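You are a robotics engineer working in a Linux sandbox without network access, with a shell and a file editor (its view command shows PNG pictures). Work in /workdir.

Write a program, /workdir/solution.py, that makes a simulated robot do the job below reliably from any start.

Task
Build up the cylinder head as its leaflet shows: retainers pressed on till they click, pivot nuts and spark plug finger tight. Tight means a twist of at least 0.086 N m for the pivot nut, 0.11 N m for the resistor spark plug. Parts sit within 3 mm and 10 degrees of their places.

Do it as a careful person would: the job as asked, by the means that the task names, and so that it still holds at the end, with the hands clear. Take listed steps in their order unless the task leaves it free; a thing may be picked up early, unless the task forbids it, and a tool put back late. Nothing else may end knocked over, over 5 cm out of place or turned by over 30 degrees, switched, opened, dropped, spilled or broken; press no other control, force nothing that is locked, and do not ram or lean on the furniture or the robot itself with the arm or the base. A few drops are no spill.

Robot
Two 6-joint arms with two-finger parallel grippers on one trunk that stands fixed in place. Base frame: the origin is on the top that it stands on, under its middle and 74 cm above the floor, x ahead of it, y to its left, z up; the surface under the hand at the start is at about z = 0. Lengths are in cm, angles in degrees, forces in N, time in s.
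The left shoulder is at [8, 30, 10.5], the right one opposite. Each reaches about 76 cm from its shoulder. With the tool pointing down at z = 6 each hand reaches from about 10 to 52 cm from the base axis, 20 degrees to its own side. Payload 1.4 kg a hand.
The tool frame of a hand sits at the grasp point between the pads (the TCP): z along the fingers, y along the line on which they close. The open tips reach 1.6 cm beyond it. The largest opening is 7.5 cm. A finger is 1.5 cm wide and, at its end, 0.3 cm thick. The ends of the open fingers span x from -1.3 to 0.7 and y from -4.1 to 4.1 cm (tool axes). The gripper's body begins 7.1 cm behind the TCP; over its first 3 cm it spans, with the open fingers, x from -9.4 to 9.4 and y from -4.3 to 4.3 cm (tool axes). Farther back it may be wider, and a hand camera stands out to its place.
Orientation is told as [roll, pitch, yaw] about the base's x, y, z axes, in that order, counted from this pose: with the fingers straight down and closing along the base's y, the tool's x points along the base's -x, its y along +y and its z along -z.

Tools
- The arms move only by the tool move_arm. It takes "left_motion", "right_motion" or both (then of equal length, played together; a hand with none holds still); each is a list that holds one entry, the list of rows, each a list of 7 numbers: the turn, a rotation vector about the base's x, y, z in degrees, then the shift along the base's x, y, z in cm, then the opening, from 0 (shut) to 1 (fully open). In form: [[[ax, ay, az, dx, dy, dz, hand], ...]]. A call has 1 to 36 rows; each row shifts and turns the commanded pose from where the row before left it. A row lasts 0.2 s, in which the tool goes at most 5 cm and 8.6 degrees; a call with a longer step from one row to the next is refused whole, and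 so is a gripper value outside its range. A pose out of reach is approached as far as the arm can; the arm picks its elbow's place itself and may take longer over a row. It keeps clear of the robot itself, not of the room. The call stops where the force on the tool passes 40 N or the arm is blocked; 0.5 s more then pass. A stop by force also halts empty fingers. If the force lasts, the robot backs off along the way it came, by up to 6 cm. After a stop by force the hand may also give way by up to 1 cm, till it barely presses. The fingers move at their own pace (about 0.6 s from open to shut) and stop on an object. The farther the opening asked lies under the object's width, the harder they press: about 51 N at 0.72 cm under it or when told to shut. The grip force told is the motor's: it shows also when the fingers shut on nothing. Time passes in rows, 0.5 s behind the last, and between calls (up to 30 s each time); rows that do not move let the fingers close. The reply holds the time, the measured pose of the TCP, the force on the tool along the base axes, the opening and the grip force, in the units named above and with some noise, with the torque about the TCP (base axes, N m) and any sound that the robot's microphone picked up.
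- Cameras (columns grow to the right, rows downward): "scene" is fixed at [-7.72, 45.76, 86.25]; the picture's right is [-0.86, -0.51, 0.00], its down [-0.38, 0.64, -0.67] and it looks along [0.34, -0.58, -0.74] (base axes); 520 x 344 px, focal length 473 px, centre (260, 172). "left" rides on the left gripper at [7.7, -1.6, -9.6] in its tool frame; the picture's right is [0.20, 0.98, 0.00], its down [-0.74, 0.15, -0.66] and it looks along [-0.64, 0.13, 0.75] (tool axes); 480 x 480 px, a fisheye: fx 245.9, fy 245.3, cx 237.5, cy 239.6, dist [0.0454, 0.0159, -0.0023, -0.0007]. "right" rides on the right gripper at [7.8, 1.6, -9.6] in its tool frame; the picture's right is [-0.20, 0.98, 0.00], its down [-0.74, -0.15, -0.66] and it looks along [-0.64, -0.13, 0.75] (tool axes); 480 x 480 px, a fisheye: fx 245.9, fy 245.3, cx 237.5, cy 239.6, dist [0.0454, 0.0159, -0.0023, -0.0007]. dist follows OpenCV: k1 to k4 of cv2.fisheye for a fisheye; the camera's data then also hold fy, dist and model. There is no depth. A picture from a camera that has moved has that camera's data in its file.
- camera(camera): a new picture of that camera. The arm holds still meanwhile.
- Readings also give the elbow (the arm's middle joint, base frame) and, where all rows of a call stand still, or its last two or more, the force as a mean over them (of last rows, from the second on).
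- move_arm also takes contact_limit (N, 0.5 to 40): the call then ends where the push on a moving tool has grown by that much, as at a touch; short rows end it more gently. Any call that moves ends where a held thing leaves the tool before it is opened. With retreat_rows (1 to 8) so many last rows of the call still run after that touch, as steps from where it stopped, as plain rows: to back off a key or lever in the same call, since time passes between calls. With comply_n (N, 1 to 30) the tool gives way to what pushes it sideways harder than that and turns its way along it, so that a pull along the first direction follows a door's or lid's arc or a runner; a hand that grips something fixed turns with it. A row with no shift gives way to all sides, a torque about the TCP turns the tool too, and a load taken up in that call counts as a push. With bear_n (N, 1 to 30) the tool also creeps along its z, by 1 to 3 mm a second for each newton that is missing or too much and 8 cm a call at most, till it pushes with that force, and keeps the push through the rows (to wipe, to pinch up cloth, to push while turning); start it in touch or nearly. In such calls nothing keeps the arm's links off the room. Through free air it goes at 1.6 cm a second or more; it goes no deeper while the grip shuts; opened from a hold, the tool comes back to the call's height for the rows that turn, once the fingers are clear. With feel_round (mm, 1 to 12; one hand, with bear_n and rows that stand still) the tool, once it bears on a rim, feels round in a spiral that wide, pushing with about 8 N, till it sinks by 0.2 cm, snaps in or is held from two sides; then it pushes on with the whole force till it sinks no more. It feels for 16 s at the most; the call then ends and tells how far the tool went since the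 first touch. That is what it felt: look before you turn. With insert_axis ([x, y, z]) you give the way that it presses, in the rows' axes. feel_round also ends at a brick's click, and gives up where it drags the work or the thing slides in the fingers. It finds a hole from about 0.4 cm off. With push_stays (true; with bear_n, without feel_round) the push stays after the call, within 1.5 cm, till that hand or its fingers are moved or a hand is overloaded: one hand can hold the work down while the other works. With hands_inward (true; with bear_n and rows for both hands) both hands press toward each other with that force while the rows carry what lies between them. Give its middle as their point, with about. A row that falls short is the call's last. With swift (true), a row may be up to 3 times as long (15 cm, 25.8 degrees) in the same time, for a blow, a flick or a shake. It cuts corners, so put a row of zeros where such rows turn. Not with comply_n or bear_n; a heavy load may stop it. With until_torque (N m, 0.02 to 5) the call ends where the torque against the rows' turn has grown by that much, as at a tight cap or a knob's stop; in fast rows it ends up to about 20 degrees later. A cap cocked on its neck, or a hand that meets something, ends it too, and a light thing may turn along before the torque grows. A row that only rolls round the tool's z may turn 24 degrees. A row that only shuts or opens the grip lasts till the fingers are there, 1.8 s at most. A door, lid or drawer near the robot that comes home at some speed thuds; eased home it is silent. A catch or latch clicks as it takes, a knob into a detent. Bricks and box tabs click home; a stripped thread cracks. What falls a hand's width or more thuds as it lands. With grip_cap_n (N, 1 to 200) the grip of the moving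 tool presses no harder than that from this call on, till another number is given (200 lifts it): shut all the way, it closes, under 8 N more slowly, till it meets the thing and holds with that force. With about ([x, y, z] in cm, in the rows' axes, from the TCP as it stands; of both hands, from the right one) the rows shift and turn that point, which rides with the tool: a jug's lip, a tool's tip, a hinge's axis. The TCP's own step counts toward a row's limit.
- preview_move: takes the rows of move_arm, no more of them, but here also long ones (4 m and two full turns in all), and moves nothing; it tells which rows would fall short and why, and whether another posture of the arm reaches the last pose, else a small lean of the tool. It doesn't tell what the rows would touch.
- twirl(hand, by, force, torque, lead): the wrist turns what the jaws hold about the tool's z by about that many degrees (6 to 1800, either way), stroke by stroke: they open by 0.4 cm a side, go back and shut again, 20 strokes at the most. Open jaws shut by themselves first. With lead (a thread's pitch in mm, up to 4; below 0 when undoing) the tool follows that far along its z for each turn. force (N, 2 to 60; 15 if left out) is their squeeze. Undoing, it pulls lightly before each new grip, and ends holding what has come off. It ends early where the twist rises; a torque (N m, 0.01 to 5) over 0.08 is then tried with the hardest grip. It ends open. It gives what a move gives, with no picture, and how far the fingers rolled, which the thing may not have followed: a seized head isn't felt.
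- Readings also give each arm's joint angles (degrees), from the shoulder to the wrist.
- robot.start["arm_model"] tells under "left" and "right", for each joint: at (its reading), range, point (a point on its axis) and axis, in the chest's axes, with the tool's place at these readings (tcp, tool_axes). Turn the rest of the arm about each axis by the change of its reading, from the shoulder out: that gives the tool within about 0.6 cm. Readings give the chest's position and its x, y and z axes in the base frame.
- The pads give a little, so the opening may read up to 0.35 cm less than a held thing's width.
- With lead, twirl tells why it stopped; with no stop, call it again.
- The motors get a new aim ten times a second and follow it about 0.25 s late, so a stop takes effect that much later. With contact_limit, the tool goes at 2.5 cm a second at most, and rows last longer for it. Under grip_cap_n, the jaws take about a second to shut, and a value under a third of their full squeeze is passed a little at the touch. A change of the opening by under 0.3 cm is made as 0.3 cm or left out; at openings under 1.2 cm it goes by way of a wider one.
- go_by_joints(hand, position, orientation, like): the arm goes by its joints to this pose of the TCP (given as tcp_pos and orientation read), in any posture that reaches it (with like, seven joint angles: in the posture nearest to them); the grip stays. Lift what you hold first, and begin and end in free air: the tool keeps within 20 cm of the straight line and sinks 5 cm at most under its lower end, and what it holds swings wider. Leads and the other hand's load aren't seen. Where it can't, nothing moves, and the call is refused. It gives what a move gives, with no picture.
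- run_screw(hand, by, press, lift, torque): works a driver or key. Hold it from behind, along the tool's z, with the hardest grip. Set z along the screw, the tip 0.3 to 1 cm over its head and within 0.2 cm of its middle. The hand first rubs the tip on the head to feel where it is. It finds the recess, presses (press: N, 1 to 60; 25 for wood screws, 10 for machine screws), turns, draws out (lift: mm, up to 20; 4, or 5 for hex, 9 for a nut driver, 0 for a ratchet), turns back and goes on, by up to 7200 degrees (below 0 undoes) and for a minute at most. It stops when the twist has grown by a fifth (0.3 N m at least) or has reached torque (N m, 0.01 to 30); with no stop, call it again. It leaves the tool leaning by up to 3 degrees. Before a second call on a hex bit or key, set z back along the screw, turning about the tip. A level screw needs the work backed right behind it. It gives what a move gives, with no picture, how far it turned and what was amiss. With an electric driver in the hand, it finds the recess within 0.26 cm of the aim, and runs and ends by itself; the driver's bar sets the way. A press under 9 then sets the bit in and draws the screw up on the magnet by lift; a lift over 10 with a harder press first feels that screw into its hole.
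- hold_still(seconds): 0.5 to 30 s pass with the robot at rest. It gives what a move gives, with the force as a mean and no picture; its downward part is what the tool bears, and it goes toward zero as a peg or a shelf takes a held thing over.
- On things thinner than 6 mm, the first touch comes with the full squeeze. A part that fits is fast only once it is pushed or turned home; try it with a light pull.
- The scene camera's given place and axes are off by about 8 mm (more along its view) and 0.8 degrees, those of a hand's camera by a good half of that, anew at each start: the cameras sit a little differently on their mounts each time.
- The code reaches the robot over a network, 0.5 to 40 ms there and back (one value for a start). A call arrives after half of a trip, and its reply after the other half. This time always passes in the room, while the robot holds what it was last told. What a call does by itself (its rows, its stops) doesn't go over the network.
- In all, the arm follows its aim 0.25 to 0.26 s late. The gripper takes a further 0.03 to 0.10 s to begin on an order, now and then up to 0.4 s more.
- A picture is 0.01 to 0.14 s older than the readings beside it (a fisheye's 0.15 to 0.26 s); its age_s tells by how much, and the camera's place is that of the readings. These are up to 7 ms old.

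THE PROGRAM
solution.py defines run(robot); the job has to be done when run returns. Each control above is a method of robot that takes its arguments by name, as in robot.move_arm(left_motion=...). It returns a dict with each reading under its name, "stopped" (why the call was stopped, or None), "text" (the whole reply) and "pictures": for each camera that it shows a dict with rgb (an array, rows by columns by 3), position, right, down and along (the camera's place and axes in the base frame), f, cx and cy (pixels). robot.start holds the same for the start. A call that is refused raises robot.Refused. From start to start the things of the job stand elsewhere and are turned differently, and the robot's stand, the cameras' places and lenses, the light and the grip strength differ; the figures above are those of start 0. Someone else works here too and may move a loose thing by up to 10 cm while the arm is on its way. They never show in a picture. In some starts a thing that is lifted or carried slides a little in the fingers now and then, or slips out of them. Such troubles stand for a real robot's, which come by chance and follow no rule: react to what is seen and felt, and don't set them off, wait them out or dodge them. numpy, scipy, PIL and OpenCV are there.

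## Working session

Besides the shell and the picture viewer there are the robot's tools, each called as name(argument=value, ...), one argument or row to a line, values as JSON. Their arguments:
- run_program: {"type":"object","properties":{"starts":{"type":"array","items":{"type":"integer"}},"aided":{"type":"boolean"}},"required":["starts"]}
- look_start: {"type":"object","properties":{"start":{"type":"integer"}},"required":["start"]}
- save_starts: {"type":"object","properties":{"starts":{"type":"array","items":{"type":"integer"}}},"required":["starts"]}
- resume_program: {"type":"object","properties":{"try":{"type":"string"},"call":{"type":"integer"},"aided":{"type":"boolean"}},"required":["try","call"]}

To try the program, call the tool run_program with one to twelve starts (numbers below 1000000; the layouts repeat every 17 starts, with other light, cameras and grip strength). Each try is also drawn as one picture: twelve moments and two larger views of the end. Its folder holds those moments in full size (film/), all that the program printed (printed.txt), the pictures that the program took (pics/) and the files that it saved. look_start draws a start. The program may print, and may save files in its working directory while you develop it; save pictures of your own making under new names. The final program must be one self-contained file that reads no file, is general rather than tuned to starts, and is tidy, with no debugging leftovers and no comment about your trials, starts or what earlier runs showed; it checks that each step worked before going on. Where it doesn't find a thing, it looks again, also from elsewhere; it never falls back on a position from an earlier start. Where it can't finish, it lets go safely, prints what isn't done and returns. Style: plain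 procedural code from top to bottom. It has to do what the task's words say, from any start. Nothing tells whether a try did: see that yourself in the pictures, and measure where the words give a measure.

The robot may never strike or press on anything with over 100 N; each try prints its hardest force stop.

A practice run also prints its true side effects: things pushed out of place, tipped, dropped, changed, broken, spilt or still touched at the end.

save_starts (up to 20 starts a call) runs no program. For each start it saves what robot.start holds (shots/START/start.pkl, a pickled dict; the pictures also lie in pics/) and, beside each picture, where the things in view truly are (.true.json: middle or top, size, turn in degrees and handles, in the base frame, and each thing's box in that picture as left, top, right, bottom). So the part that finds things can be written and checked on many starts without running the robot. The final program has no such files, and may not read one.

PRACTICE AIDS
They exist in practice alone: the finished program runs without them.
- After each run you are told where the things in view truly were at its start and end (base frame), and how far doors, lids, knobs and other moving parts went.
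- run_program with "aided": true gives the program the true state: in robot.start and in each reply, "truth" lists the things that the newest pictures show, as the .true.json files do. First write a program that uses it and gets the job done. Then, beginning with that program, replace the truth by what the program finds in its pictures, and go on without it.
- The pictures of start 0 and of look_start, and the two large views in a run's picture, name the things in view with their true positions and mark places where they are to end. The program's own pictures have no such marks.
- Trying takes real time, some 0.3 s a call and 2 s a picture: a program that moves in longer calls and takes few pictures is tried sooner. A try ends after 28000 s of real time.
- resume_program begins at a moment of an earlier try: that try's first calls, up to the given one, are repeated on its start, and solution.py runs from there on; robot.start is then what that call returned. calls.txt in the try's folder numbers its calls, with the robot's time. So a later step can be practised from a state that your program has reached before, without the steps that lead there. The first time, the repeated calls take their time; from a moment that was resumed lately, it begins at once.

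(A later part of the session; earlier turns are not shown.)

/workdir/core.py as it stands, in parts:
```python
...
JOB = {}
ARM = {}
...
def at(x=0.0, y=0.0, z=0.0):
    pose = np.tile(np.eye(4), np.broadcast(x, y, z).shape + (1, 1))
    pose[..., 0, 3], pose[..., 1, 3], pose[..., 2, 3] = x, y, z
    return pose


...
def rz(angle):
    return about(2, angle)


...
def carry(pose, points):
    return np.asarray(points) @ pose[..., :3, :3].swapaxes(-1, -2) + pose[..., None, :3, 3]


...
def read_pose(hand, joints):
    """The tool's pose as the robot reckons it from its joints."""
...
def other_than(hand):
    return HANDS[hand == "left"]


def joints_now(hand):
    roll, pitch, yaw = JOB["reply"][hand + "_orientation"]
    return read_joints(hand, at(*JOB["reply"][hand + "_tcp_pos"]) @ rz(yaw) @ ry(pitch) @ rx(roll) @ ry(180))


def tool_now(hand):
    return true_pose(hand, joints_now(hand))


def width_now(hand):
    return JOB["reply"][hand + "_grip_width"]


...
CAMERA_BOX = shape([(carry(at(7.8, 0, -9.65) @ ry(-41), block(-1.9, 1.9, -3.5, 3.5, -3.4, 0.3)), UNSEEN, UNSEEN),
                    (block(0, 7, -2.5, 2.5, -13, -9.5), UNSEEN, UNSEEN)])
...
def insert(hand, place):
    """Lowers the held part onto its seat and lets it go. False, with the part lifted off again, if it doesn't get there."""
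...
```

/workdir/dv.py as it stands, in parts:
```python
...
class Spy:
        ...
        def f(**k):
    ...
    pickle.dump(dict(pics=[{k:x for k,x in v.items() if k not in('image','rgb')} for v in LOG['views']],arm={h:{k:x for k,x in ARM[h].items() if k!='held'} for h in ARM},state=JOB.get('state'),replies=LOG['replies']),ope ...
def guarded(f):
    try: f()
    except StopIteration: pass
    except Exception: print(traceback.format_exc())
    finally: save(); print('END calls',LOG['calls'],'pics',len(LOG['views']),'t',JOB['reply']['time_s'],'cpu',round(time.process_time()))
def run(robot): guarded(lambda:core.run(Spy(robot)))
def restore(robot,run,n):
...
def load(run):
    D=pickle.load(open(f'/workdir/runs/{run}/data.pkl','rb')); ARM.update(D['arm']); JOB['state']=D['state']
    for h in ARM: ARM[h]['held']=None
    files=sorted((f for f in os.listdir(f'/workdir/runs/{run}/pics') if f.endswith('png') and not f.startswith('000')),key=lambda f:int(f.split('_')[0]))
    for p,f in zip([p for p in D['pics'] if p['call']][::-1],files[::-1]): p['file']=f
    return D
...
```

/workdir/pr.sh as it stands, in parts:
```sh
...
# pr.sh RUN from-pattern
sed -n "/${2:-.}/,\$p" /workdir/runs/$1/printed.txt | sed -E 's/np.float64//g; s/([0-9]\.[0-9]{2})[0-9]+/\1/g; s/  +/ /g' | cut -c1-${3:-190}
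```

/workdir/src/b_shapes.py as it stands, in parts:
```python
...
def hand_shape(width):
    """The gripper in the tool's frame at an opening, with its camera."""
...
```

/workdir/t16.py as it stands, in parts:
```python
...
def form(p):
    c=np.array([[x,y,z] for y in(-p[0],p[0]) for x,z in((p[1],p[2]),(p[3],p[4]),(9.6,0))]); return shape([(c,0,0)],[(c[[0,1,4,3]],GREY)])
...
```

```bash
cd /workdir
python3 - <<'EOF'
s=open('dv.py').read()
s=s.replace("""def guarded(f):
    try: f()""","""def guarded(f):
    out=sys.stdout; sys.stdout=open('log.txt','w',buffering=1)
    try: f()""").replace("""'cpu',round(time.process_time()))
""","""'cpu',round(time.process_time())); sys.stdout=out; print(*[l for l in open('log.txt') if l.startswith(('Not done','END','FAILED'))],sep='')
""")
open('dv.py','w').write(s)
EOF
for r in runs/029_*; do cp $r/printed.txt $r/log.txt; done
grep -H "!" runs/029_*/log.txt | grep -v "snap" | sed 's/runs.029_//; s/log.txt://; s/; the commanded pose is now the measured one//; s/  */ /g' | cut -c1-210; grep -H "NO WAY" runs/029_*/log.txt | sed 's/runs.029_//; s/log.txt://; s/  */ /g' | cut -c1-100 | head -30
```

```text
start0/[109] ! move_arm insert/let_go ['right hand out of reach, approached as far as the arm can: row 2 (row 2: the arm would meet the other arm; short by 0.7 cm and 0.0 degrees)']
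start0/[112] ! move_arm pick/travel ['stopped in row 8 (right hand): the held thing left the tool']
start0/[113] ! move_arm pick/travel ['stopped in row 21 (right hand): the force on the tool passed its limit at 44 N (the readings are from after the stop)']
start0/[114] ! move_arm pick/travel ['stopped in row 10 (right hand): the held thing left the tool']
start11/[123] ! move_arm insert/pass_gates ['right hand out of reach, approached as far as the arm can: row 4 (row 4: the arm would meet the other arm; short by 0.3 cm and 0.0 degrees)']
start11/[156] ! move_arm insert/pass_gates ['right hand out of reach, approached as far as the arm can: row 3 (row 3: the arm would meet the other arm; short by 0.3 cm and 0.0 degrees)']
start11/[281] ! move_arm empty_hand/set_down/travel ['stopped in row 12 (right hand): the force on the tool passed its limit at 45 N (the readings are from after the stop)']
start11/[310] ! move_arm insert/align/settle ['left hand out of reach, approached as far as the arm can: row 1 (row 1: the arm would meet the other arm; short by 0.6 cm and 1.0 degrees)']
start11/[312] ! move_arm insert/align/settle ['left hand out of reach, approached as far as the arm can: row 1 (row 1: the arm would meet the other arm; short by 1.7 cm and 3.0 degrees)']
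start11/[314] ! move_arm insert/align/settle ['left hand out of reach, approached as far as the arm can: row 1 (row 1: the arm would meet the other arm; short by 2.3 cm and 4.0 degrees)']
start11/[316] ! move_arm insert/align/settle ['left hand out of reach, approached as far as the arm can: row 1 (row 1: the arm would meet the other arm; short by 3.1 cm and 5.0 degrees)']
start11/[318] ! move_arm insert/align/settle ['left hand out of reach, approached as far as the arm can: row 1 (row 1: the arm would meet the other arm; short by 3.6 cm and 6.0 degrees)']
start11/[322] ! move_arm insert/align/settle ['left hand out of reach, approached as far as the arm can: row 2 (row 2: the arm would meet the other arm; short by 0.8 cm and 2.0 degrees)']
start11/[324] ! move_arm insert/align/settle ['left hand out of reach, approached as far as the arm can: row 1 (row 1: the arm would meet the other arm; short by 1.8 cm and 4.0 degrees)']
start11/[326] ! move_arm insert/align/settle ['left hand out of reach, approached as far as the arm can: row 1 (row 1: the arm would meet the other arm; short by 2.2 cm and 5.0 degrees)']
start11/[328] ! move_arm insert/align/settle ['left hand out of reach, approached as far as the arm can: row 1 (row 1: the arm would meet the other arm; short by 2.6 cm and 6.0 degrees)']
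start11/[330] ! move_arm insert/align/settle ['left hand out of reach, approached as far as the arm can: row 1 (row 1: the arm would meet the other arm; short by 3.3 cm and 7.0 degrees)']
start11/[334] ! move_arm insert/align/settle ['left hand out of reach, approached as far as the arm can: row 4 (row 4: the arm would meet the other arm; short by 0.4 cm and 1.0 degrees)']
start11/[336] ! move_arm insert/align/settle ['left hand out of reach, approached as far as the arm can: row 1 (row 1: the arm would meet the other arm; short by 1.3 cm and 2.0 degrees)']
start11/[338] ! move_arm insert/align/settle ['left hand out of reach, approached as far as the arm can: row 1 (row 1: the arm would meet the other arm; short by 1.9 cm and 2.0 degrees)']
start11/[340] ! move_arm insert/align/settle ['left hand out of reach, approached as far as the arm can: row 1 (row 1: the arm would meet the other arm; short by 2.5 cm and 3.0 degrees)']
start11/[342] ! move_arm insert/align/settle ['left hand out of reach, approached as far as the arm can: row 1 (row 1: the arm would meet the other arm; short by 3.3 cm and 4.0 degrees)']
start11/[346] ! move_arm insert/align/settle ['left hand out of reach, approached as far as the arm can: row 1 (row 1: the arm would meet the other arm; short by 0.5 cm and 3.0 degrees)']
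start11/[348] ! move_arm insert/align/settle ['left hand out of reach, approached as far as the arm can: row 1 (row 1: the arm would meet the other arm; short by 1.2 cm and 5.0 degrees)']
start11/[350] ! move_arm insert/align/settle ['left hand out of reach, approached as far as the arm can: row 1 (row 1: the arm would meet the other arm; short by 1.6 cm and 6.0 degrees)']
start11/[352] ! move_arm insert/align/settle ['left hand out of reach, approached as far as the arm can: row 1 (row 1: the arm would meet the other arm; short by 2.0 cm and 7.0 degrees)']
start11/[354] ! move_arm insert/align/settle ['left hand out of reach, approached as far as the arm can: row 1 (row 1: the arm would meet the other arm; short by 2.4 cm and 8.0 degrees)']
start11/[356] ! move_arm insert/pass_gates ['left hand out of reach, approached as far as the arm can: row 3 (row 3: the arm would meet the other arm; short by 0.3 cm and 0.0 degrees)']
start11/[363] ! move_arm insert/align/settle ['left hand out of reach, approached as far as the arm can: row 1 (row 1: the arm would meet the other arm; short by 0.6 cm and 1.0 degrees)']
start11/[365] ! move_arm insert/align/settle ['left hand out of reach, approached as far as the arm can: row 1 (row 1: the arm would meet the other arm; short by 1.2 cm and 3.0 degrees)']
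start11/[367] ! move_arm insert/align/settle ['left hand out of reach, approached as far as the arm can: row 1 (row 1: the arm would meet the other arm; short by 2.2 cm and 5.0 degrees)']
start11/[369] ! move_arm insert/align/settle ['left hand out of reach, approached as far as the arm can: row 1 (row 1: the arm would meet the other arm; short by 2.5 cm and 5.0 degrees)']
start11/[371] ! move_arm insert/align/settle ['left hand out of reach, approached as far as the arm can: row 1 (row 1: the arm would meet the other arm; short by 2.9 cm and 6.0 degrees)']
start11/[375] ! move_arm insert/align/settle ['left hand out of reach, approached as far as the arm can: row 1 (row 1: the arm would meet the other arm; short by 0.9 cm and 3.0 degrees)']
start11/[377] ! move_arm insert/align/settle ['left hand out of reach, approached as far as the arm can: row 1 (row 1: the arm would meet the other arm; short by 1.8 cm and 3.0 degrees)']
start11/[379] ! move_arm insert/align/settle ['left hand out of reach, approached as far as the arm can: row 1 (row 1: the arm would meet the other arm; short by 1.9 cm and 4.0 degrees)']
start11/[381] ! move_arm insert/align/settle ['left hand out of reach, approached as far as the arm can: row 1 (row 1: the arm would meet the other arm; short by 2.4 cm and 4.0 degrees)']
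start11/[383] ! move_arm insert/align/settle ['left hand out of reach, approached as far as the arm can: row 1 (row 1: the arm would meet the other arm; short by 3.0 cm and 5.0 degrees)']
start11/[387] ! move_arm insert/align/settle ['left hand out of reach, approached as far as the arm can: row 1 (row 1: the arm would meet the other arm; short by 0.4 cm and 1.0 degrees)']
start11/[389] ! move_arm insert/align/settle ['left hand out of reach, approached as far as the arm can: row 1 (row 1: the arm would meet the other arm; short by 1.3 cm and 2.0 degrees)']
start11/[391] ! move_arm insert/align/settle ['left hand out of reach, approached as far as the arm can: row 1 (row 1: the arm would meet the other arm; short by 1.6 cm and 3.0 degrees)']
start11/[393] ! move_arm insert/align/settle ['left hand out of reach, approached as far as the arm can: row 1 (row 1: the arm would meet the other arm; short by 2.3 cm and 3.0 degrees)']
start11/[395] ! move_arm insert/align/settle ['left hand out of reach, approached as far as the arm can: row 1 (row 1: the arm would meet the other arm; short by 2.5 cm and 3.0 degrees)']
start11/[399] ! move_arm insert/align/settle ['left hand out of reach, approached as far as the arm can: row 1 (row 1: the arm would meet the other arm; short by 0.9 cm and 3.0 degrees)']
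start11/[401] ! move_arm insert/align/settle ['left hand out of reach, approached as far as the arm can: row 1 (row 1: the arm would meet the other arm; short by 1.0 cm and 2.0 degrees)']
start11/[403] ! move_arm insert/align/settle ['left hand out of reach, approached as far as the arm can: row 1 (row 1: the arm would meet the other arm; short by 1.6 cm and 3.0 degrees)']
start11/[405] ! move_arm insert/align/settle ['left hand out of reach, approached as far as the arm can: row 1 (row 1: the arm would meet the other arm; short by 2.2 cm and 3.0 degrees)']
start11/[407] ! move_arm insert/align/settle ['left hand out of reach, approached as far as the arm can: row 1 (row 1: the arm would meet the other arm; short by 2.8 cm and 4.0 degrees)']
start11/[409] ! move_arm insert/pass_gates ['left hand out of reach, approached as far as the arm can: row 2 (row 2: the arm would meet the other arm; short by 0.4 cm and 0.0 degrees)']
start11/[416] ! move_arm insert/align/settle ['left hand out of reach, approached as far as the arm can: row 1 (row 1: the arm would meet the other arm; short by 0.7 cm and 3.0 degrees)']
start11/[418] ! move_arm insert/align/settle ['left hand out of reach, approached as far as the arm can: row 1 (row 1: the arm would meet the other arm; short by 1.2 cm and 6.0 degrees)']
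start11/[420] ! move_arm insert/align/settle ['left hand out of reach, approached as far as the arm can: row 1 (row 1: the arm would meet the other arm; short by 1.8 cm and 7.0 degrees)']
start11/[422] ! move_arm insert/align/settle ['left hand out of reach, approached as far as the arm can: row 1 (row 1: the arm would meet the other arm; short by 1.1 cm and 4.0 degrees)']
start11/[424] ! move_arm insert/align/settle ['left hand out of reach, approached as far as the arm can: row 1 (row 1: the arm would meet the other arm; short by 1.2 cm and 4.0 degrees)']
start11/[428] ! move_arm insert/align/settle ['left hand out of reach, approached as far as the arm can: row 1 (row 1: the arm would meet the other arm; short by 0.8 cm and 3.0 degrees)']
start11/[430] ! move_arm insert/align/settle ['left hand out of reach, approached as far as the arm can: row 1 (row 1: the arm would meet the other arm; short by 1.5 cm and 4.0 degrees)']
start11/[432] ! move_arm insert/align/settle ['left hand out of reach, approached as far as the arm can: row 1 (row 1: the arm would meet the other arm; short by 1.9 cm and 5.0 degrees)']
start11/[434] ! move_arm insert/align/settle ['left hand out of reach, approached as far as the arm can: row 1 (row 1: the arm would meet the other arm; short by 2.6 cm and 5.0 degrees)']
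start11/[436] ! move_arm insert/align/settle ['left hand out of reach, approached as far as the arm can: row 1 (row 1: the arm would meet the other arm; short by 2.9 cm and 6.0 degrees)']
start11/[440] ! move_arm insert/align/settle ['left hand out of reach, approached as far as the arm can: row 1 (row 1: the arm would meet the other arm; short by 0.6 cm and 3.0 degrees)']
start11/[442] ! move_arm insert/align/settle ['left hand out of reach, approached as far as the arm can: row 1 (row 1: the arm would meet the other arm; short by 1.0 cm and 4.0 degrees)']
start11/[444] ! move_arm insert/align/settle ['left hand out of reach, approached as far as the arm can: row 1 (row 1: the arm would meet the other arm; short by 1.4 cm and 5.0 degrees)']
start11/[446] ! move_arm insert/align/settle ['left hand out of reach, approached as far as the arm can: row 1 (row 1: the arm would meet the other arm; short by 1.7 cm and 6.0 degrees)']
start11/[448] ! move_arm insert/align/settle ['left hand out of reach, approached as far as the arm can: row 1 (row 1: the arm would meet the other arm; short by 2.4 cm and 7.0 degrees)']
start11/[452] ! move_arm insert/align/settle ['left hand out of reach, approached as far as the arm can: row 1 (row 1: the arm would meet the other arm; short by 0.9 cm and 4.0 degrees)']
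start11/[454] ! move_arm insert/align/settle ['left hand out of reach, approached as far as the arm can: row 1 (row 1: the arm would meet the other arm; short by 1.7 cm and 6.0 degrees)']
start11/[456] ! move_arm insert/align/settle ['left hand out of reach, approached as far as the arm can: row 1 (row 1: the arm would meet the other arm; short by 0.8 cm and 3.0 degrees)']
start11/[458] ! move_arm insert/align/settle ['left hand out of reach, approached as far as the arm can: row 1 (row 1: the arm would meet the other arm; short by 1.1 cm and 4.0 degrees)']
start11/[460] ! move_arm insert/align/settle ['left hand out of reach, approached as far as the arm can: row 1 (row 1: the arm would meet the other arm; short by 1.6 cm and 5.0 degrees)']
start11/[462] ! move_arm insert/pass_gates ['left hand out of reach, approached as far as the arm can: row 2 (row 2: the arm would meet the other arm; short by 0.3 cm and 0.0 degrees)']
start12/[859] ! move_arm tighten ['stopped in row 7 (right hand): the held thing left the tool']
start12/[862] ! move_arm tighten ["right hand out of reach, approached as far as the arm can: row 1 (row 1: the arm can't take that pose from this posture; short by 0.0 cm and 3.0 degrees)"]
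start12/[1003] ! move_arm tighten ['stopped in row 7 (right hand): the held thing left the tool']
start12/[1004] ! move_arm tighten ['stopped in row 5 (right hand): the held thing left the tool']
start2/[552] ! move_arm pick/park/travel ['left hand out of reach, approached as far as the arm can: row 1 (row 1: joint 4 at its end (1 is at the shoulder); short by 2.5 cm and 5.0 degrees)']
start2/[805] ! move_arm tighten/park/travel ['right hand out of reach, approached as far as the arm can: row 13 (row 13: the arm would meet the other arm; short by 1.1 cm and 2.0 degrees)']
start2/[807] ! move_arm tighten/park/travel ['right hand out of reach, approached as far as the arm can: row 1 (row 1: the arm would meet the other arm; short by 1.0 cm and 2.0 degrees)']
start2/[809] ! move_arm tighten/park/travel ['right hand out of reach, approached as far as the arm can: row 1 (row 1: the arm would meet the other arm; short by 0.7 cm and 2.0 degrees)']
start2/[811] ! move_arm tighten/travel ['left hand out of reach, approached as far as the arm can: row 4 (row 4: the arm would meet the other arm; short by 0.3 cm and 2.0 degrees)']
start4/[66] ! move_arm survey/next_view/travel ["left hand out of reach, approached as far as the arm can: row 1 (row 1: the arm would meet the robot's body; short by 0.4 cm and 1.0 degrees)"]
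start4/[360] ! move_arm insert/pass_gates/wiggle ['right hand out of reach, approached as far as the arm can: row 25 (row 25: the arm would meet the other arm; short by 0.4 cm and 0.0 degrees)']
start4/[367] ! move_arm insert/pass_gates/wiggle ['right hand out of reach, approached as far as the arm can: row 25 (row 25: the arm would meet the other arm; short by 0.4 cm and 0.0 degrees)']
start4/[371] ! move_arm insert/pass_gates/wiggle ['right hand out of reach, approached as far as the arm can: row 15 (row 15: the arm would meet the other arm; short by 0.3 cm and 0.0 degrees)']
start4/[407] ! move_arm insert/watch/travel ['right hand out of reach, approached as far as the arm can: row 20 (row 20: the arm would meet the other arm; short by 0.6 cm and 1.0 degrees)']
start4/[600] ! move_arm pick/travel ['heard: thud']
start5/[248] ! move_arm insert/pass_gates/wiggle ['left hand out of reach, approached as far as the arm can: row 31 (row 31: the arm would meet the other arm; short by 0.4 cm and 0.0 degrees)']
start6/[79] ! move_arm insert/align/settle ['left hand out of reach, approached as far as the arm can: row 1 (row 1: the arm would meet the other arm; short by 1.9 cm and 2.0 degrees)']
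start6/[81] ! move_arm insert/align/settle ['left hand out of reach, approached as far as the arm can: row 1 (row 1: the arm would meet the other arm; short by 0.9 cm and 1.0 degrees)']
start6/[82] ! move_arm insert/align/settle ['left hand out of reach, approached as far as the arm can: row 4 (row 4: the arm would meet the other arm; short by 0.7 cm and 1.0 degrees)']
start6/[84] ! move_arm insert/align/settle ['left hand out of reach, approached as far as the arm can: row 1 (row 1: the arm would meet the other arm; short by 0.4 cm and 2.0 degrees)']
start6/[87] ! move_arm insert/align/settle ['left hand out of reach, approached as far as the arm can: row 1 (row 1: the arm would meet the other arm; short by 0.5 cm and 2.0 degrees)']
start6/[88] ! move_arm insert/align/settle ['left hand out of reach, approached as far as the arm can: row 1 (row 1: the arm would meet the other arm; short by 1.1 cm and 3.0 degrees)']
start6/[89] ! move_arm insert/align/settle ['left hand out of reach, approached as far as the arm can: row 1 (row 1: the arm would meet the other arm; short by 1.4 cm and 3.0 degrees)']
start6/[90] ! move_arm insert/align/settle ['left hand out of reach, approached as far as the arm can: row 1 (row 1: the arm would meet the other arm; short by 1.8 cm and 4.0 degrees)']
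start6/[91] ! move_arm insert/align/settle ['left hand out of reach, approached as far as the arm can: row 1 (row 1: the arm would meet the other arm; short by 2.2 cm and 4.0 degrees)']
start6/[95] ! move_arm insert/align/settle ['left hand out of reach, approached as far as the arm can: row 1 (row 1: the arm would meet the other arm; short by 0.5 cm and 2.0 degrees)']
start6/[97] ! move_arm insert/align/settle ['left hand out of reach, approached as far as the arm can: row 1 (row 1: the arm would meet the other arm; short by 1.1 cm and 3.0 degrees)']
start6/[99] ! move_arm insert/align/settle ['left hand out of reach, approached as far as the arm can: row 1 (row 1: the arm would meet the other arm; short by 1.3 cm and 3.0 degrees)']
start6/[101] ! move_arm insert/align/settle ['left hand out of reach, approached as far as the arm can: row 1 (row 1: the arm would meet the other arm; short by 1.8 cm and 3.0 degrees)']
start6/[103] ! move_arm insert/align/settle ['left hand out of reach, approached as far as the arm can: row 1 (row 1: the arm would meet the other arm; short by 2.1 cm and 4.0 degrees)']
start6/[107] ! move_arm insert/align/settle ['left hand out of reach, approached as far as the arm can: row 1 (row 1: the arm would meet the other arm; short by 0.4 cm and 2.0 degrees)']
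start6/[109] ! move_arm insert/align/settle ['left hand out of reach, approached as far as the arm can: row 1 (row 1: the arm would meet the other arm; short by 1.1 cm and 3.0 degrees)']
start6/[111] ! move_arm insert/align/settle ['left hand out of reach, approached as far as the arm can: row 1 (row 1: the arm would meet the other arm; short by 1.3 cm and 3.0 degrees)']
start6/[113] ! move_arm insert/align/settle ['left hand out of reach, approached as far as the arm can: row 1 (row 1: the arm would meet the other arm; short by 1.8 cm and 4.0 degrees)']
start6/[115] ! move_arm insert/align/settle ['left hand out of reach, approached as far as the arm can: row 1 (row 1: the arm would meet the other arm; short by 2.0 cm and 4.0 degrees)']
start6/[141] ! move_arm insert/let_go ['left hand out of reach, approached as far as the arm can: row 6 (row 6: the arm would meet the other arm; short by 0.9 cm and 0.0 degrees)']
start6/[214] ! move_arm insert/pass_gates ['left hand out of reach, approached as far as the arm can: row 8 (row 8: the arm would meet the other arm; short by 0.3 cm and 0.0 degrees)']
start7/[175] ! move_arm insert/align/settle ['left hand out of reach, approached as far as the arm can: row 1 (row 1: joint 4 at its end (1 is at the shoulder); short by 0.4 cm and 2.0 degrees)']
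start7/[177] ! move_arm insert/align/settle ['left hand out of reach, approached as far as the arm can: row 2 (row 2: joint 4 at its end (1 is at the shoulder); short by 0.7 cm and 1.0 degrees)']
start7/[179] ! move_arm insert/align/settle ['left hand out of reach, approached as far as the arm can: row 1 (row 1: joint 4 at its end (1 is at the shoulder); short by 0.4 cm and 3.0 degrees)']
start7/[181] ! move_arm insert/align/settle ['left hand out of reach, approached as far as the arm can: row 1 (row 1: joint 4 at its end (1 is at the shoulder); short by 0.6 cm and 4.0 degrees)']
start7/[183] ! move_arm insert/align/settle ['left hand out of reach, approached as far as the arm can: row 1 (row 1: joint 4 at its end (1 is at the shoulder); short by 0.7 cm and 4.0 degrees)']
start7/[381] ! move_arm pick/reach_for/feel_table ["left hand out of reach, approached as far as the arm can: row 6 (row 6: the arm would meet the robot's body; short by 0.3 cm and 0.0 degrees)"]
start7/[766] ! move_arm tighten ['stopped in row 6 (left hand): the held thing left the tool']
start9/[202] ! move_arm insert/align/settle ['right hand out of reach, approached as far as the arm can: row 4 (row 4: joint 4 at its end (1 is at the shoulder); short by 0.6 cm and 1.0 degrees)']
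start9/[204] ! move_arm insert/align/settle ['right hand out of reach, approached as far as the arm can: row 1 (row 1: joint 4 at its end (1 is at the shoulder); short by 0.8 cm and 5.0 degrees)']
start9/[206] ! move_arm insert/align/settle ['right hand out of reach, approached as far as the arm can: row 1 (row 1: joint 4 at its end (1 is at the shoulder); short by 0.3 cm and 2.0 degrees)']
start9/[208] ! move_arm insert/align/settle ['right hand out of reach, approached as far as the arm can: row 1 (row 1: joint 4 at its end (1 is at the shoulder); short by 0.5 cm and 3.0 degrees)']
start9/[210] ! move_arm insert/align/settle ['right hand out of reach, approached as far as the arm can: row 1 (row 1: joint 4 at its end (1 is at the shoulder); short by 0.9 cm and 4.0 degrees)']
start9/[214] ! move_arm insert/align/settle ['right hand out of reach, approached as far as the arm can: row 1 (row 1: joint 4 at its end (1 is at the shoulder); short by 0.5 cm and 3.0 degrees)']
start9/[216] ! move_arm insert/align/settle ['right hand out of reach, approached as far as the arm can: row 1 (row 1: joint 4 at its end (1 is at the shoulder); short by 0.4 cm and 2.0 degrees)']
start9/[218] ! move_arm insert/align/settle ['right hand out of reach, approached as far as the arm can: row 1 (row 1: joint 4 at its end (1 is at the shoulder); short by 0.7 cm and 3.0 degrees)']
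start9/[220] ! move_arm insert/align/settle ['right hand out of reach, approached as far as the arm can: row 1 (row 1: joint 4 at its end (1 is at the shoulder); short by 1.1 cm and 5.0 degrees)']
start9/[222] ! move_arm insert/align/settle ['right hand out of reach, approached as far as the arm can: row 1 (row 1: joint 4 at its end (1 is at the shoulder); short by 1.4 cm and 6.0 degrees)']
start9/[226] ! move_arm insert/align/settle ['right hand out of reach, approached as far as the arm can: row 1 (row 1: joint 4 at its end (1 is at the shoulder); short by 0.7 cm and 3.0 degrees)']
start9/[228] ! move_arm insert/align/settle ['right hand out of reach, approached as far as the arm can: row 1 (row 1: joint 4 at its end (1 is at the shoulder); short by 0.6 cm and 2.0 degrees)']
start9/[230] ! move_arm insert/align/settle ['right hand out of reach, approached as far as the arm can: row 1 (row 1: joint 4 at its end (1 is at the shoulder); short by 0.9 cm and 3.0 degrees)']
start9/[232] ! move_arm insert/align/settle ['right hand out of reach, approached as far as the arm can: row 1 (row 1: joint 4 at its end (1 is at the shoulder); short by 1.4 cm and 5.0 degrees)']
start9/[234] ! move_arm insert/align/settle ['right hand out of reach, approached as far as the arm can: row 1 (row 1: joint 4 at its end (1 is at the shoulder); short by 1.6 cm and 6.0 degrees)']
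start9/[319] ! move_arm insert/pass_gates ['left hand out of reach, approached as far as the arm can: row 2 (row 2: the arm would meet the other arm; short by 0.3 cm and 0.0 degrees)']
start9/[322] ! move_arm insert/pass_gates/wiggle ['left hand out of reach, approached as far as the arm can: row 20 (row 20: the arm would meet the other arm; short by 0.3 cm and 0.0 degrees)']
start9/[344] ! move_arm insert/pass_gates ['left hand out of reach, approached as far as the arm can: row 3 (row 3: the arm would meet the other arm; short by 0.4 cm and 0.0 degrees)']
start9/[350] ! move_arm insert/pass_gates/wiggle ['left hand out of reach, approached as far as the arm can: row 31 (row 31: the arm would meet the other arm; short by 0.4 cm and 0.0 degrees)']
start9/[371] ! move_arm insert/pass_gates ['left hand out of reach, approached as far as the arm can: row 1 (row 1: the arm would meet the other arm; short by 0.4 cm and 0.0 degrees)']
start9/[374] ! move_arm insert/pass_gates/wiggle ['left hand out of reach, approached as far as the arm can: row 30 (row 30: the arm would meet the other arm; short by 0.4 cm and 0.0 degrees)']
start9/[809] ! move_arm pick/travel ["right hand out of reach, approached as far as the arm can: row 17 (row 17: the arm would meet the robot's body; short by 0.6 cm and 2.0 degrees)"]
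start9/[811] ! move_arm pick/travel ["right hand out of reach, approached as far as the arm can: row 1 (row 1: the arm would meet the robot's body; short by 0.5 cm and 1.0 degrees)"]
start9/[813] ! move_arm pick/travel ["right hand out of reach, approached as far as the arm can: row 1 (row 1: the arm would meet the robot's body; short by 0.3 cm and 1.0 degrees)"]
start9/[964] ! move_arm tighten ['stopped in row 7 (right hand): the held thing left the tool']
start9/[1145] ! move_arm tighten ['stopped in row 4 (right hand): the held thing left the tool']
start0/[112] travel right [12.88 1.87 6.47] 3.30 -> False NO WAY 
start0/[113] travel right [12.94 1.87 6.47] 3.30 -> False NO WAY 
start0/[114] travel right [12.82 1.9 6.47] 3.30 -> False NO WAY 
start10/[49] travel left [53.64 35.24 10.09] 7.50 -> False NO WAY (3s)
start10/[49] travel left [51.55 28.17 16.29] 7.50 -> False NO WAY (3s)
start10/[49] travel left [53.17 22.59 16.09] 7.50 -> False NO WAY (2s)
start10/[49] travel left [54.61 28.8 13.72] 7.50 -> False NO WAY (2s)
start10/[49] travel left [50.98 33.04 15.94] 7.50 -> False NO WAY (3s)
start10/[49] travel left [48.73 35.95 15.81] 7.50 -> False NO WAY (3s)
start11/[281] travel right [27.51 17.24 6.22] -> False NO WAY 
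start2/[553] travel left [21.43 48.4 24. ] -> False NO WAY 
start2/[806] travel right [ 21.43 -48.38 24. ] -> False NO WAY 
start2/[808] travel right [ 14.21 -52.54 24. ] -> False NO WAY 
start2/[810] travel right [ 27.75 -40.13 24. ] -> False NO WAY 
start2/[812] travel left [35.47 8.1 18.35] 2.93 -> False NO WAY 
start4/[67] travel left [-3.31 15.28 11.12] 7.50 -> False NO WAY 
start4/[67] travel left [ 14.37 -11.31 8.82] 7.50 -> False NO WAY 
start4/[408] travel right [ 38.01 -11.93 21.15] 7.50 -> False NO WAY 
start9/[810] travel right [ 17.07 -34.28 5.19] 2.93 -> False NO WAY 
start9/[812] travel right [ 17.12 -34.21 5.25] 2.93 -> False NO WAY 
start9/[814] travel right [ 17.18 -34.14 5.29] 2.93 -> False NO WAY 
```

```bash
cd /workdir && cat > t2.py <<'EOF'
from dv import *
import glob
def chain(h,q):
    a=ARM[h]; sl=np.radians(np.cumsum(q[1:4])); L=np.stack([np.sin(sl),np.cos(sl)],-1)*a['links'][:,None]
    P=carry(at(*a['base'])@rz(q[0]),np.insert(a['shoulder']+np.r_[[[0,0]],np.cumsum(L,0)],1,0,axis=-1)); T=read_pose(h,q)
    return P,T
def segs(h,q):
    P,T=chain(h,q); S=dict(up=(P[0],P[1]),fore=(P[1],P[2]),wr=(P[2],P[3]),hand=(P[3],carry(T,[[-4.4,0,-7]])[0]),fing=carry(T,[[0,0,-7],[0,0,0]]),cam=carry(T,[[7.8,0,-9.6]]*2))
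    return {k:np.linspace(*v,30) for k,v in S.items()}
for run in sorted(glob.glob('runs/029*')):
    D=load(run[5:]); last=-9; R={}
    for c,n,st,r,cmd in D['replies']:
        R.update(r)
        if 'would meet' in r['text'] and c-last>12:
            last=c; JOB['reply']=R; h='left' if 'left hand out' in r['text'] else 'right'; o=other_than(h)
            A,B=segs(h,joints_now(h)),segs(o,joints_now(o))
            if 'other arm' in r['text']:
                d=sorted((norm(a[:,None]-b,axis=2).min(),k+'-'+l) for k,a in A.items() for l,b in B.items())
                print(run[-2:],c,' '.join(f'{n} {x:.1f}' for x,n in d[:4]))
            else: print(run[-2:],c,'BODY',h,joints_now(h).round(),read_pose(h,joints_now(h))[:3,3].round(),{k:round(norm(a[:,:2],axis=1).min(),1) for k,a in A.items()},{k:round(norm(a[:,:2]-ARM[h]['base'],axis=1).min(),1) for k,a in A.items() if k!='up'})
print(ARM['left']['links'],ARM['left']['shoulder'],ARM['left']['tip'][:3,3],ARM['left']['base'])
EOF
python3 t2.py | sed 's/np.float64//g'
```

```text
t0 109 fing-fing 11.2 hand-fing 11.5 hand-hand 13.1 wr-hand 13.1
11 123 hand-fing 10.3 fing-fing 11.1 hand-hand 13.0 wr-hand 14.7
11 156 hand-fing 10.3 fing-fing 10.8 hand-hand 12.7 wr-hand 15.4
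11 310 hand-fing 8.7 fing-fing 9.3 hand-hand 10.8 fing-hand 13.9
11 324 hand-fing 8.8 fing-fing 9.5 hand-hand 11.2 fing-hand 14.3
11 338 hand-fing 8.8 fing-fing 9.4 hand-hand 11.3 fing-hand 14.4
11 352 hand-fing 8.9 fing-fing 9.7 hand-hand 11.4 fing-hand 14.5
11 365 hand-fing 8.9 fing-fing 9.7 hand-hand 11.4 wr-hand 14.5
11 379 hand-fing 8.9 fing-fing 9.6 hand-hand 11.3 fing-hand 14.4
11 393 hand-fing 8.9 fing-fing 9.6 hand-hand 11.3 fing-hand 14.4
11 407 hand-fing 8.8 fing-fing 9.4 hand-hand 11.2 fing-hand 14.4
11 420 hand-fing 8.8 fing-fing 9.5 hand-hand 11.2 fing-hand 14.3
11 434 hand-fing 8.9 fing-fing 9.6 hand-hand 11.2 fing-hand 14.4
11 448 hand-fing 9.0 fing-fing 9.9 hand-hand 11.3 wr-hand 14.5
11 462 hand-fing 9.0 fing-fing 10.0 hand-hand 11.4 wr-hand 14.4
t2 805 hand-fing 12.2 fing-fing 14.0 hand-hand 15.3 fing-hand 16.4
t4 66 BODY left [-119.  -12.   97.   96.   -3.   32.] [-1. 14. 14.] {'up': (28.7), 'fore': (12.0), 'wr': (12.0), 'hand': (12.1), 'fing': (14.0), 'cam': (18.7)} {'fore': (0.2), 'wr': (21.3), 'hand': (21.1), 'fing': (17.3), 'cam': (12.3)}
t4 360 hand-fing 9.8 fing-fing 12.2 hand-hand 13.3 wr-hand 14.9
t4 407 fing-hand 10.0 fing-fing 11.9 hand-hand 12.7 hand-wr 14.0
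t5 248 hand-fing 10.2 fing-fing 12.6 hand-hand 15.1 wr-fing 16.2
t6 79 hand-fing 10.6 fing-fing 11.9 hand-hand 13.0 wr-hand 14.3
t6 95 hand-fing 10.5 fing-fing 12.1 hand-hand 13.3 wr-hand 14.1
t6 109 hand-fing 10.6 fing-fing 12.1 hand-hand 13.3 wr-hand 14.1
t6 141 hand-fing 10.2 fing-fing 12.2 hand-hand 13.2 wr-hand 14.0
t6 214 hand-fing 9.1 fing-fing 10.5 hand-hand 12.5 wr-hand 14.4
t7 381 BODY left [-79.  52.  38.  83. -25.  79.] [ 12. -20.   3.] {'up': (12.7), 'fore': (11.4), 'wr': (22.7), 'hand': (22.9), 'fing': (23.4), 'cam': (27.6)} {'fore': (22.7), 'wr': (48.0), 'hand': (48.9), 'fing': (49.5), 'cam': (48.7)}
t9 319 hand-fing 8.2 fing-fing 9.1 hand-hand 12.0 wr-hand 12.7
t9 344 hand-fing 8.2 fing-fing 9.0 hand-hand 11.9 wr-hand 12.7
t9 371 hand-fing 8.1 fing-fing 8.8 hand-hand 11.7 wr-hand 12.6
t9 809 BODY right [-80. -11. 131.  81.  24.  38.] [ 16. -36.   5.] {'up': (27.6), 'fore': (27.6), 'wr': (46.6), 'hand': (43.7), 'fing': (39.5), 'cam': (37.9)} {'fore': (0.0), 'wr': (16.1), 'hand': (13.4), 'fing': (11.7), 'cam': (11.3)}
[26.4  25.22  7.41] [ 2.   10.51] [ 4.4  -0.   16.63] [ 6.01 30.01]
```

```bash
cd /workdir && cat > t2.py <<'EOF'
from dv import *
import glob
def dense(form):
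    return np.concatenate([np.linspace(a,b,8).reshape(-1,3) for c in np.split(form['corners'],form['splits']) for a,b in [(c[:,None].repeat(len(c),1),c[None].repeat(len(c),0))]])[::3]
E=[]
for run in sorted(glob.glob('runs/029*')):
    D=load(run[5:]); last=-9; R={}
    for c,n,st,r,cmd in D['replies']:
        R.update(r)
        if 'meet the other' in r['text'] and c-last>40:
            last=c; JOB['reply']=R; h='left' if 'left hand out' in r['text'] else 'right'; o=other_than(h)
            T=[read_pose(x,joints_now(x)) for x in (h,o)]; Tt=[tool_now(x) for x in (h,o)]; E.append((T,[width_now(h),width_now(o)]))
            out=[]
            for TT in (T,Tt):
                P=[carry(t,np.r_[dense(hand_shape(round(width_now(x),1))),dense(CAMERA_BOX)]) for t,x in zip(TT,(h,o))]
                d,i=cKDTree(P[1]).query(P[0]); k=d.argmin(); out.append((d[k].round(1),carry(inv(TT[0]),P[0][k:k+1])[0].round(),carry(inv(TT[1]),P[1][i[k]][None])[0].round()))
            print(run[-2:],c,*out[0],'true',out[1][0])
EOF
python3 t2.py | sed 's/np.float64//g'
```

```text
t0 109 3.5 [-5.  6. -7.] [-1.  4.  1.] true 2.1
11 123 4.1 [-9.  5. -7.] [-4.  4. -2.] true 4.7
11 310 1.5 [-5. -5. -7.] [-4.  4. -2.] true 2.2
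11 352 1.9 [-5. -5. -7.] [-4.  4. -2.] true 2.4
11 393 1.9 [-5. -5. -7.] [-4.  4. -2.] true 2.4
11 434 1.8 [-5. -5. -7.] [-4.  4. -2.] true 2.3
t2 805 2.8 [-9. -5. -7.] [-1. -4.  1.] true 2.8
t4 360 2.2 [-7.  5. -7.] [-2. -4. -0.] true 2.4
t4 407 3.4 [-3. -4. -1.] [-9. -5. -7.] true 3.6
t5 248 3.1 [-7. -5. -7.] [-1.  4.  1.] true 2.3
t6 79 3.5 [-2. -6. -5.] [-2.  4.  0.] true 4.0
t6 141 2.6 [-4. -6. -6.] [-1.  4.  1.] true 3.2
t6 214 2.5 [-5. -5. -7.] [-2.  4. -0.] true 3.3
t9 319 1.9 [-9. -5. -7.] [-2. -4. -0.] true 2.6
t9 371 1.8 [-8. -5. -7.] [-2. -4. -1.] true 2.6
```

```bash
cd /workdir && grep -n "step 1" -A22 runs/029_start10/log.txt | cut -c1-170 | head -24; rm -f v/a.png; python3 show.py 029_start10 "$(python3 -c "
import pickle
P=pickle.load(open('runs/029_start10/data.pkl','rb'))['pics']
c=[p['call'] for p in P if any(f[0]=='spring' for f in p['fits']) and p['call']>60]; print(','.join(map(str,c[:12])))")" 4 60
```

```text
50:=== step 1 spring (-2.5, -2.1) call 103 t 238.5 cpu 51
51-[103] choose_move spring (-2.50,-2.10) -> (4.92,left,12,None) at [23.03  6.21  1.5 ] lean 20 tilt 0 w 2.1 
52-[103] choose_move spring (-2.50,-2.10) -> (4.90,left,12,None) at [44.03 30.83  1.5 ] lean 20 tilt 0 w 2.1 
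53-[106]   see_on_table left spring 25 -> True 0.58 [44.2  30.78  1.5 ] 
54-[108]   see_on_table left spring 6 -> True 0.56 [44.11 30.73  1.5 ] 
55-[109]   feel_table left spring -> True 0.06 
56-[110]   see_on_table left spring 4 -> True 0.50 [44.01 30.71  1.56] 
57-[112]   see_on_table left spring 4 -> True 0.56 [44.14 30.64  1.56] 
58-[114] pick left spring 12 -> True F [0.5, -0.7, -2.1] w 2.0 T[44.7, 30.0, 4.7] y102.0 t1 z[3.2, 6.2] 
59-[118]  watch left 5.40 -> True  
60-[120]   locate left True -> [-2.54 -2.38 13.67] tilt [-2.7  -0.46] s 0.72 0.52 ih [ 0.21  0.03  0.22 -2.45] F [-1.3, 1.5, -1.4] w 2.0 T[34.4, 3.6, 15.5] y102.0 t1 z[14
61-[124]   locate left True -> [-2.3  -2.04 12.62] tilt [-3.9  -0.76] s 0.71 0.53 ih [ 0.17  0.06  0.31 -6.44] F [0.5, -0.3, 0.0] w 2.0 T[34.5, 3.9, 14.5] y102.0 t2 z[13.
62-[130]   locate left True -> [-2.51 -2.1  12.8 ] tilt [0.01 0.23] s 0.70 0.49 ih [ 0.22  0.05  0.28 -6.49] F [1.8, -1.1, 1.7] w 2.0 T[34.5, 3.9, 14.7] y102.0 t6 z[13.1,
63-[133]   locate left True -> [-2.14 -2.09 11.21] tilt [-4.28  0.26] s 0.70 0.47 ih [  0.04   0.12   0.56 -10.83] F [0.7, -2.2, 0.9] w 2.0 T[34.5, 3.8, 13.4] y102.0 t6 z
64-[136]   locate left True -> [-2.36 -2.1   7.8 ] tilt [18.66  0.53] s 0.73 0.69 ih [-0.16  0.14  1.38 13.32] F [2.1, -1.2, 2.8] w 2.0 T[34.6, 3.8, 10.7] y102.0 t5 z[9.1
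65-[136]  pass_gates left [-2.5  -2.1   8.45] True -> False  
66-[139]   locate left True -> [-1.87 -2.35 14.36] tilt [8.06 0.47] s 0.70 0.45 ih [-0.47  0.14  0.91  2.63] F [0.3, -0.8, -0.5] w 2.0 T[34.6, 3.6, 16.7] y102.0 t6 z[15.1
67-[143]   locate left True -> [-2.65 -2.12 12.76] tilt [1.55 0.22] s 0.70 0.38 ih [-0.4   0.11  0.82  3.82] F [1.1, -1.0, 1.6] w 2.0 T[33.6, 3.8, 15.0] y102.0 t3 z[13.4,
68-[147]   locate left True -> [-3.36 -2.23 13.23] tilt [15.52  0.6 ] s 0.70 0.47 ih [-0.33  0.02  0.36 19.6 ] F [1.3, -2.5, 1.1] w 2.0 T[33.6, 3.8, 15.0] y102.0 t4 z[13.
69-[152]   locate left True -> [-3.31 -2.27 12.71] tilt [16.96  0.78] s 0.66 0.36 ih [ 0.02 -0.16  0.34 36.59] F [-0.6, -0.9, 0.1] w 2.0 T[34.1, 4.0, 14.6] y101.0 t20 z[1
70-[158]   locate left True -> [-2.04 -2.16 13.7 ] tilt [-26.33   0.44] s 0.57 0.44 ih [-0.56  0.01 -0.87 11.15] F [1.2, 0.6, 2.6] w 2.0 T[34.7, 3.9, 14.1] y100.0 t38 z[1
71-[158]  pass_gates left [-2.5  -2.1   8.45] True -> False  
72-[161]   locate left True -> [-2.26 -2.18 13.64] tilt [-22.6    0.57] s 0.57 0.50 ih [-0.52  0.   -0.98 15.22] F [-0.1, 0.3, -0.4] w 2.0 T[34.7, 3.9, 14.1] y100.0 t38 z
```

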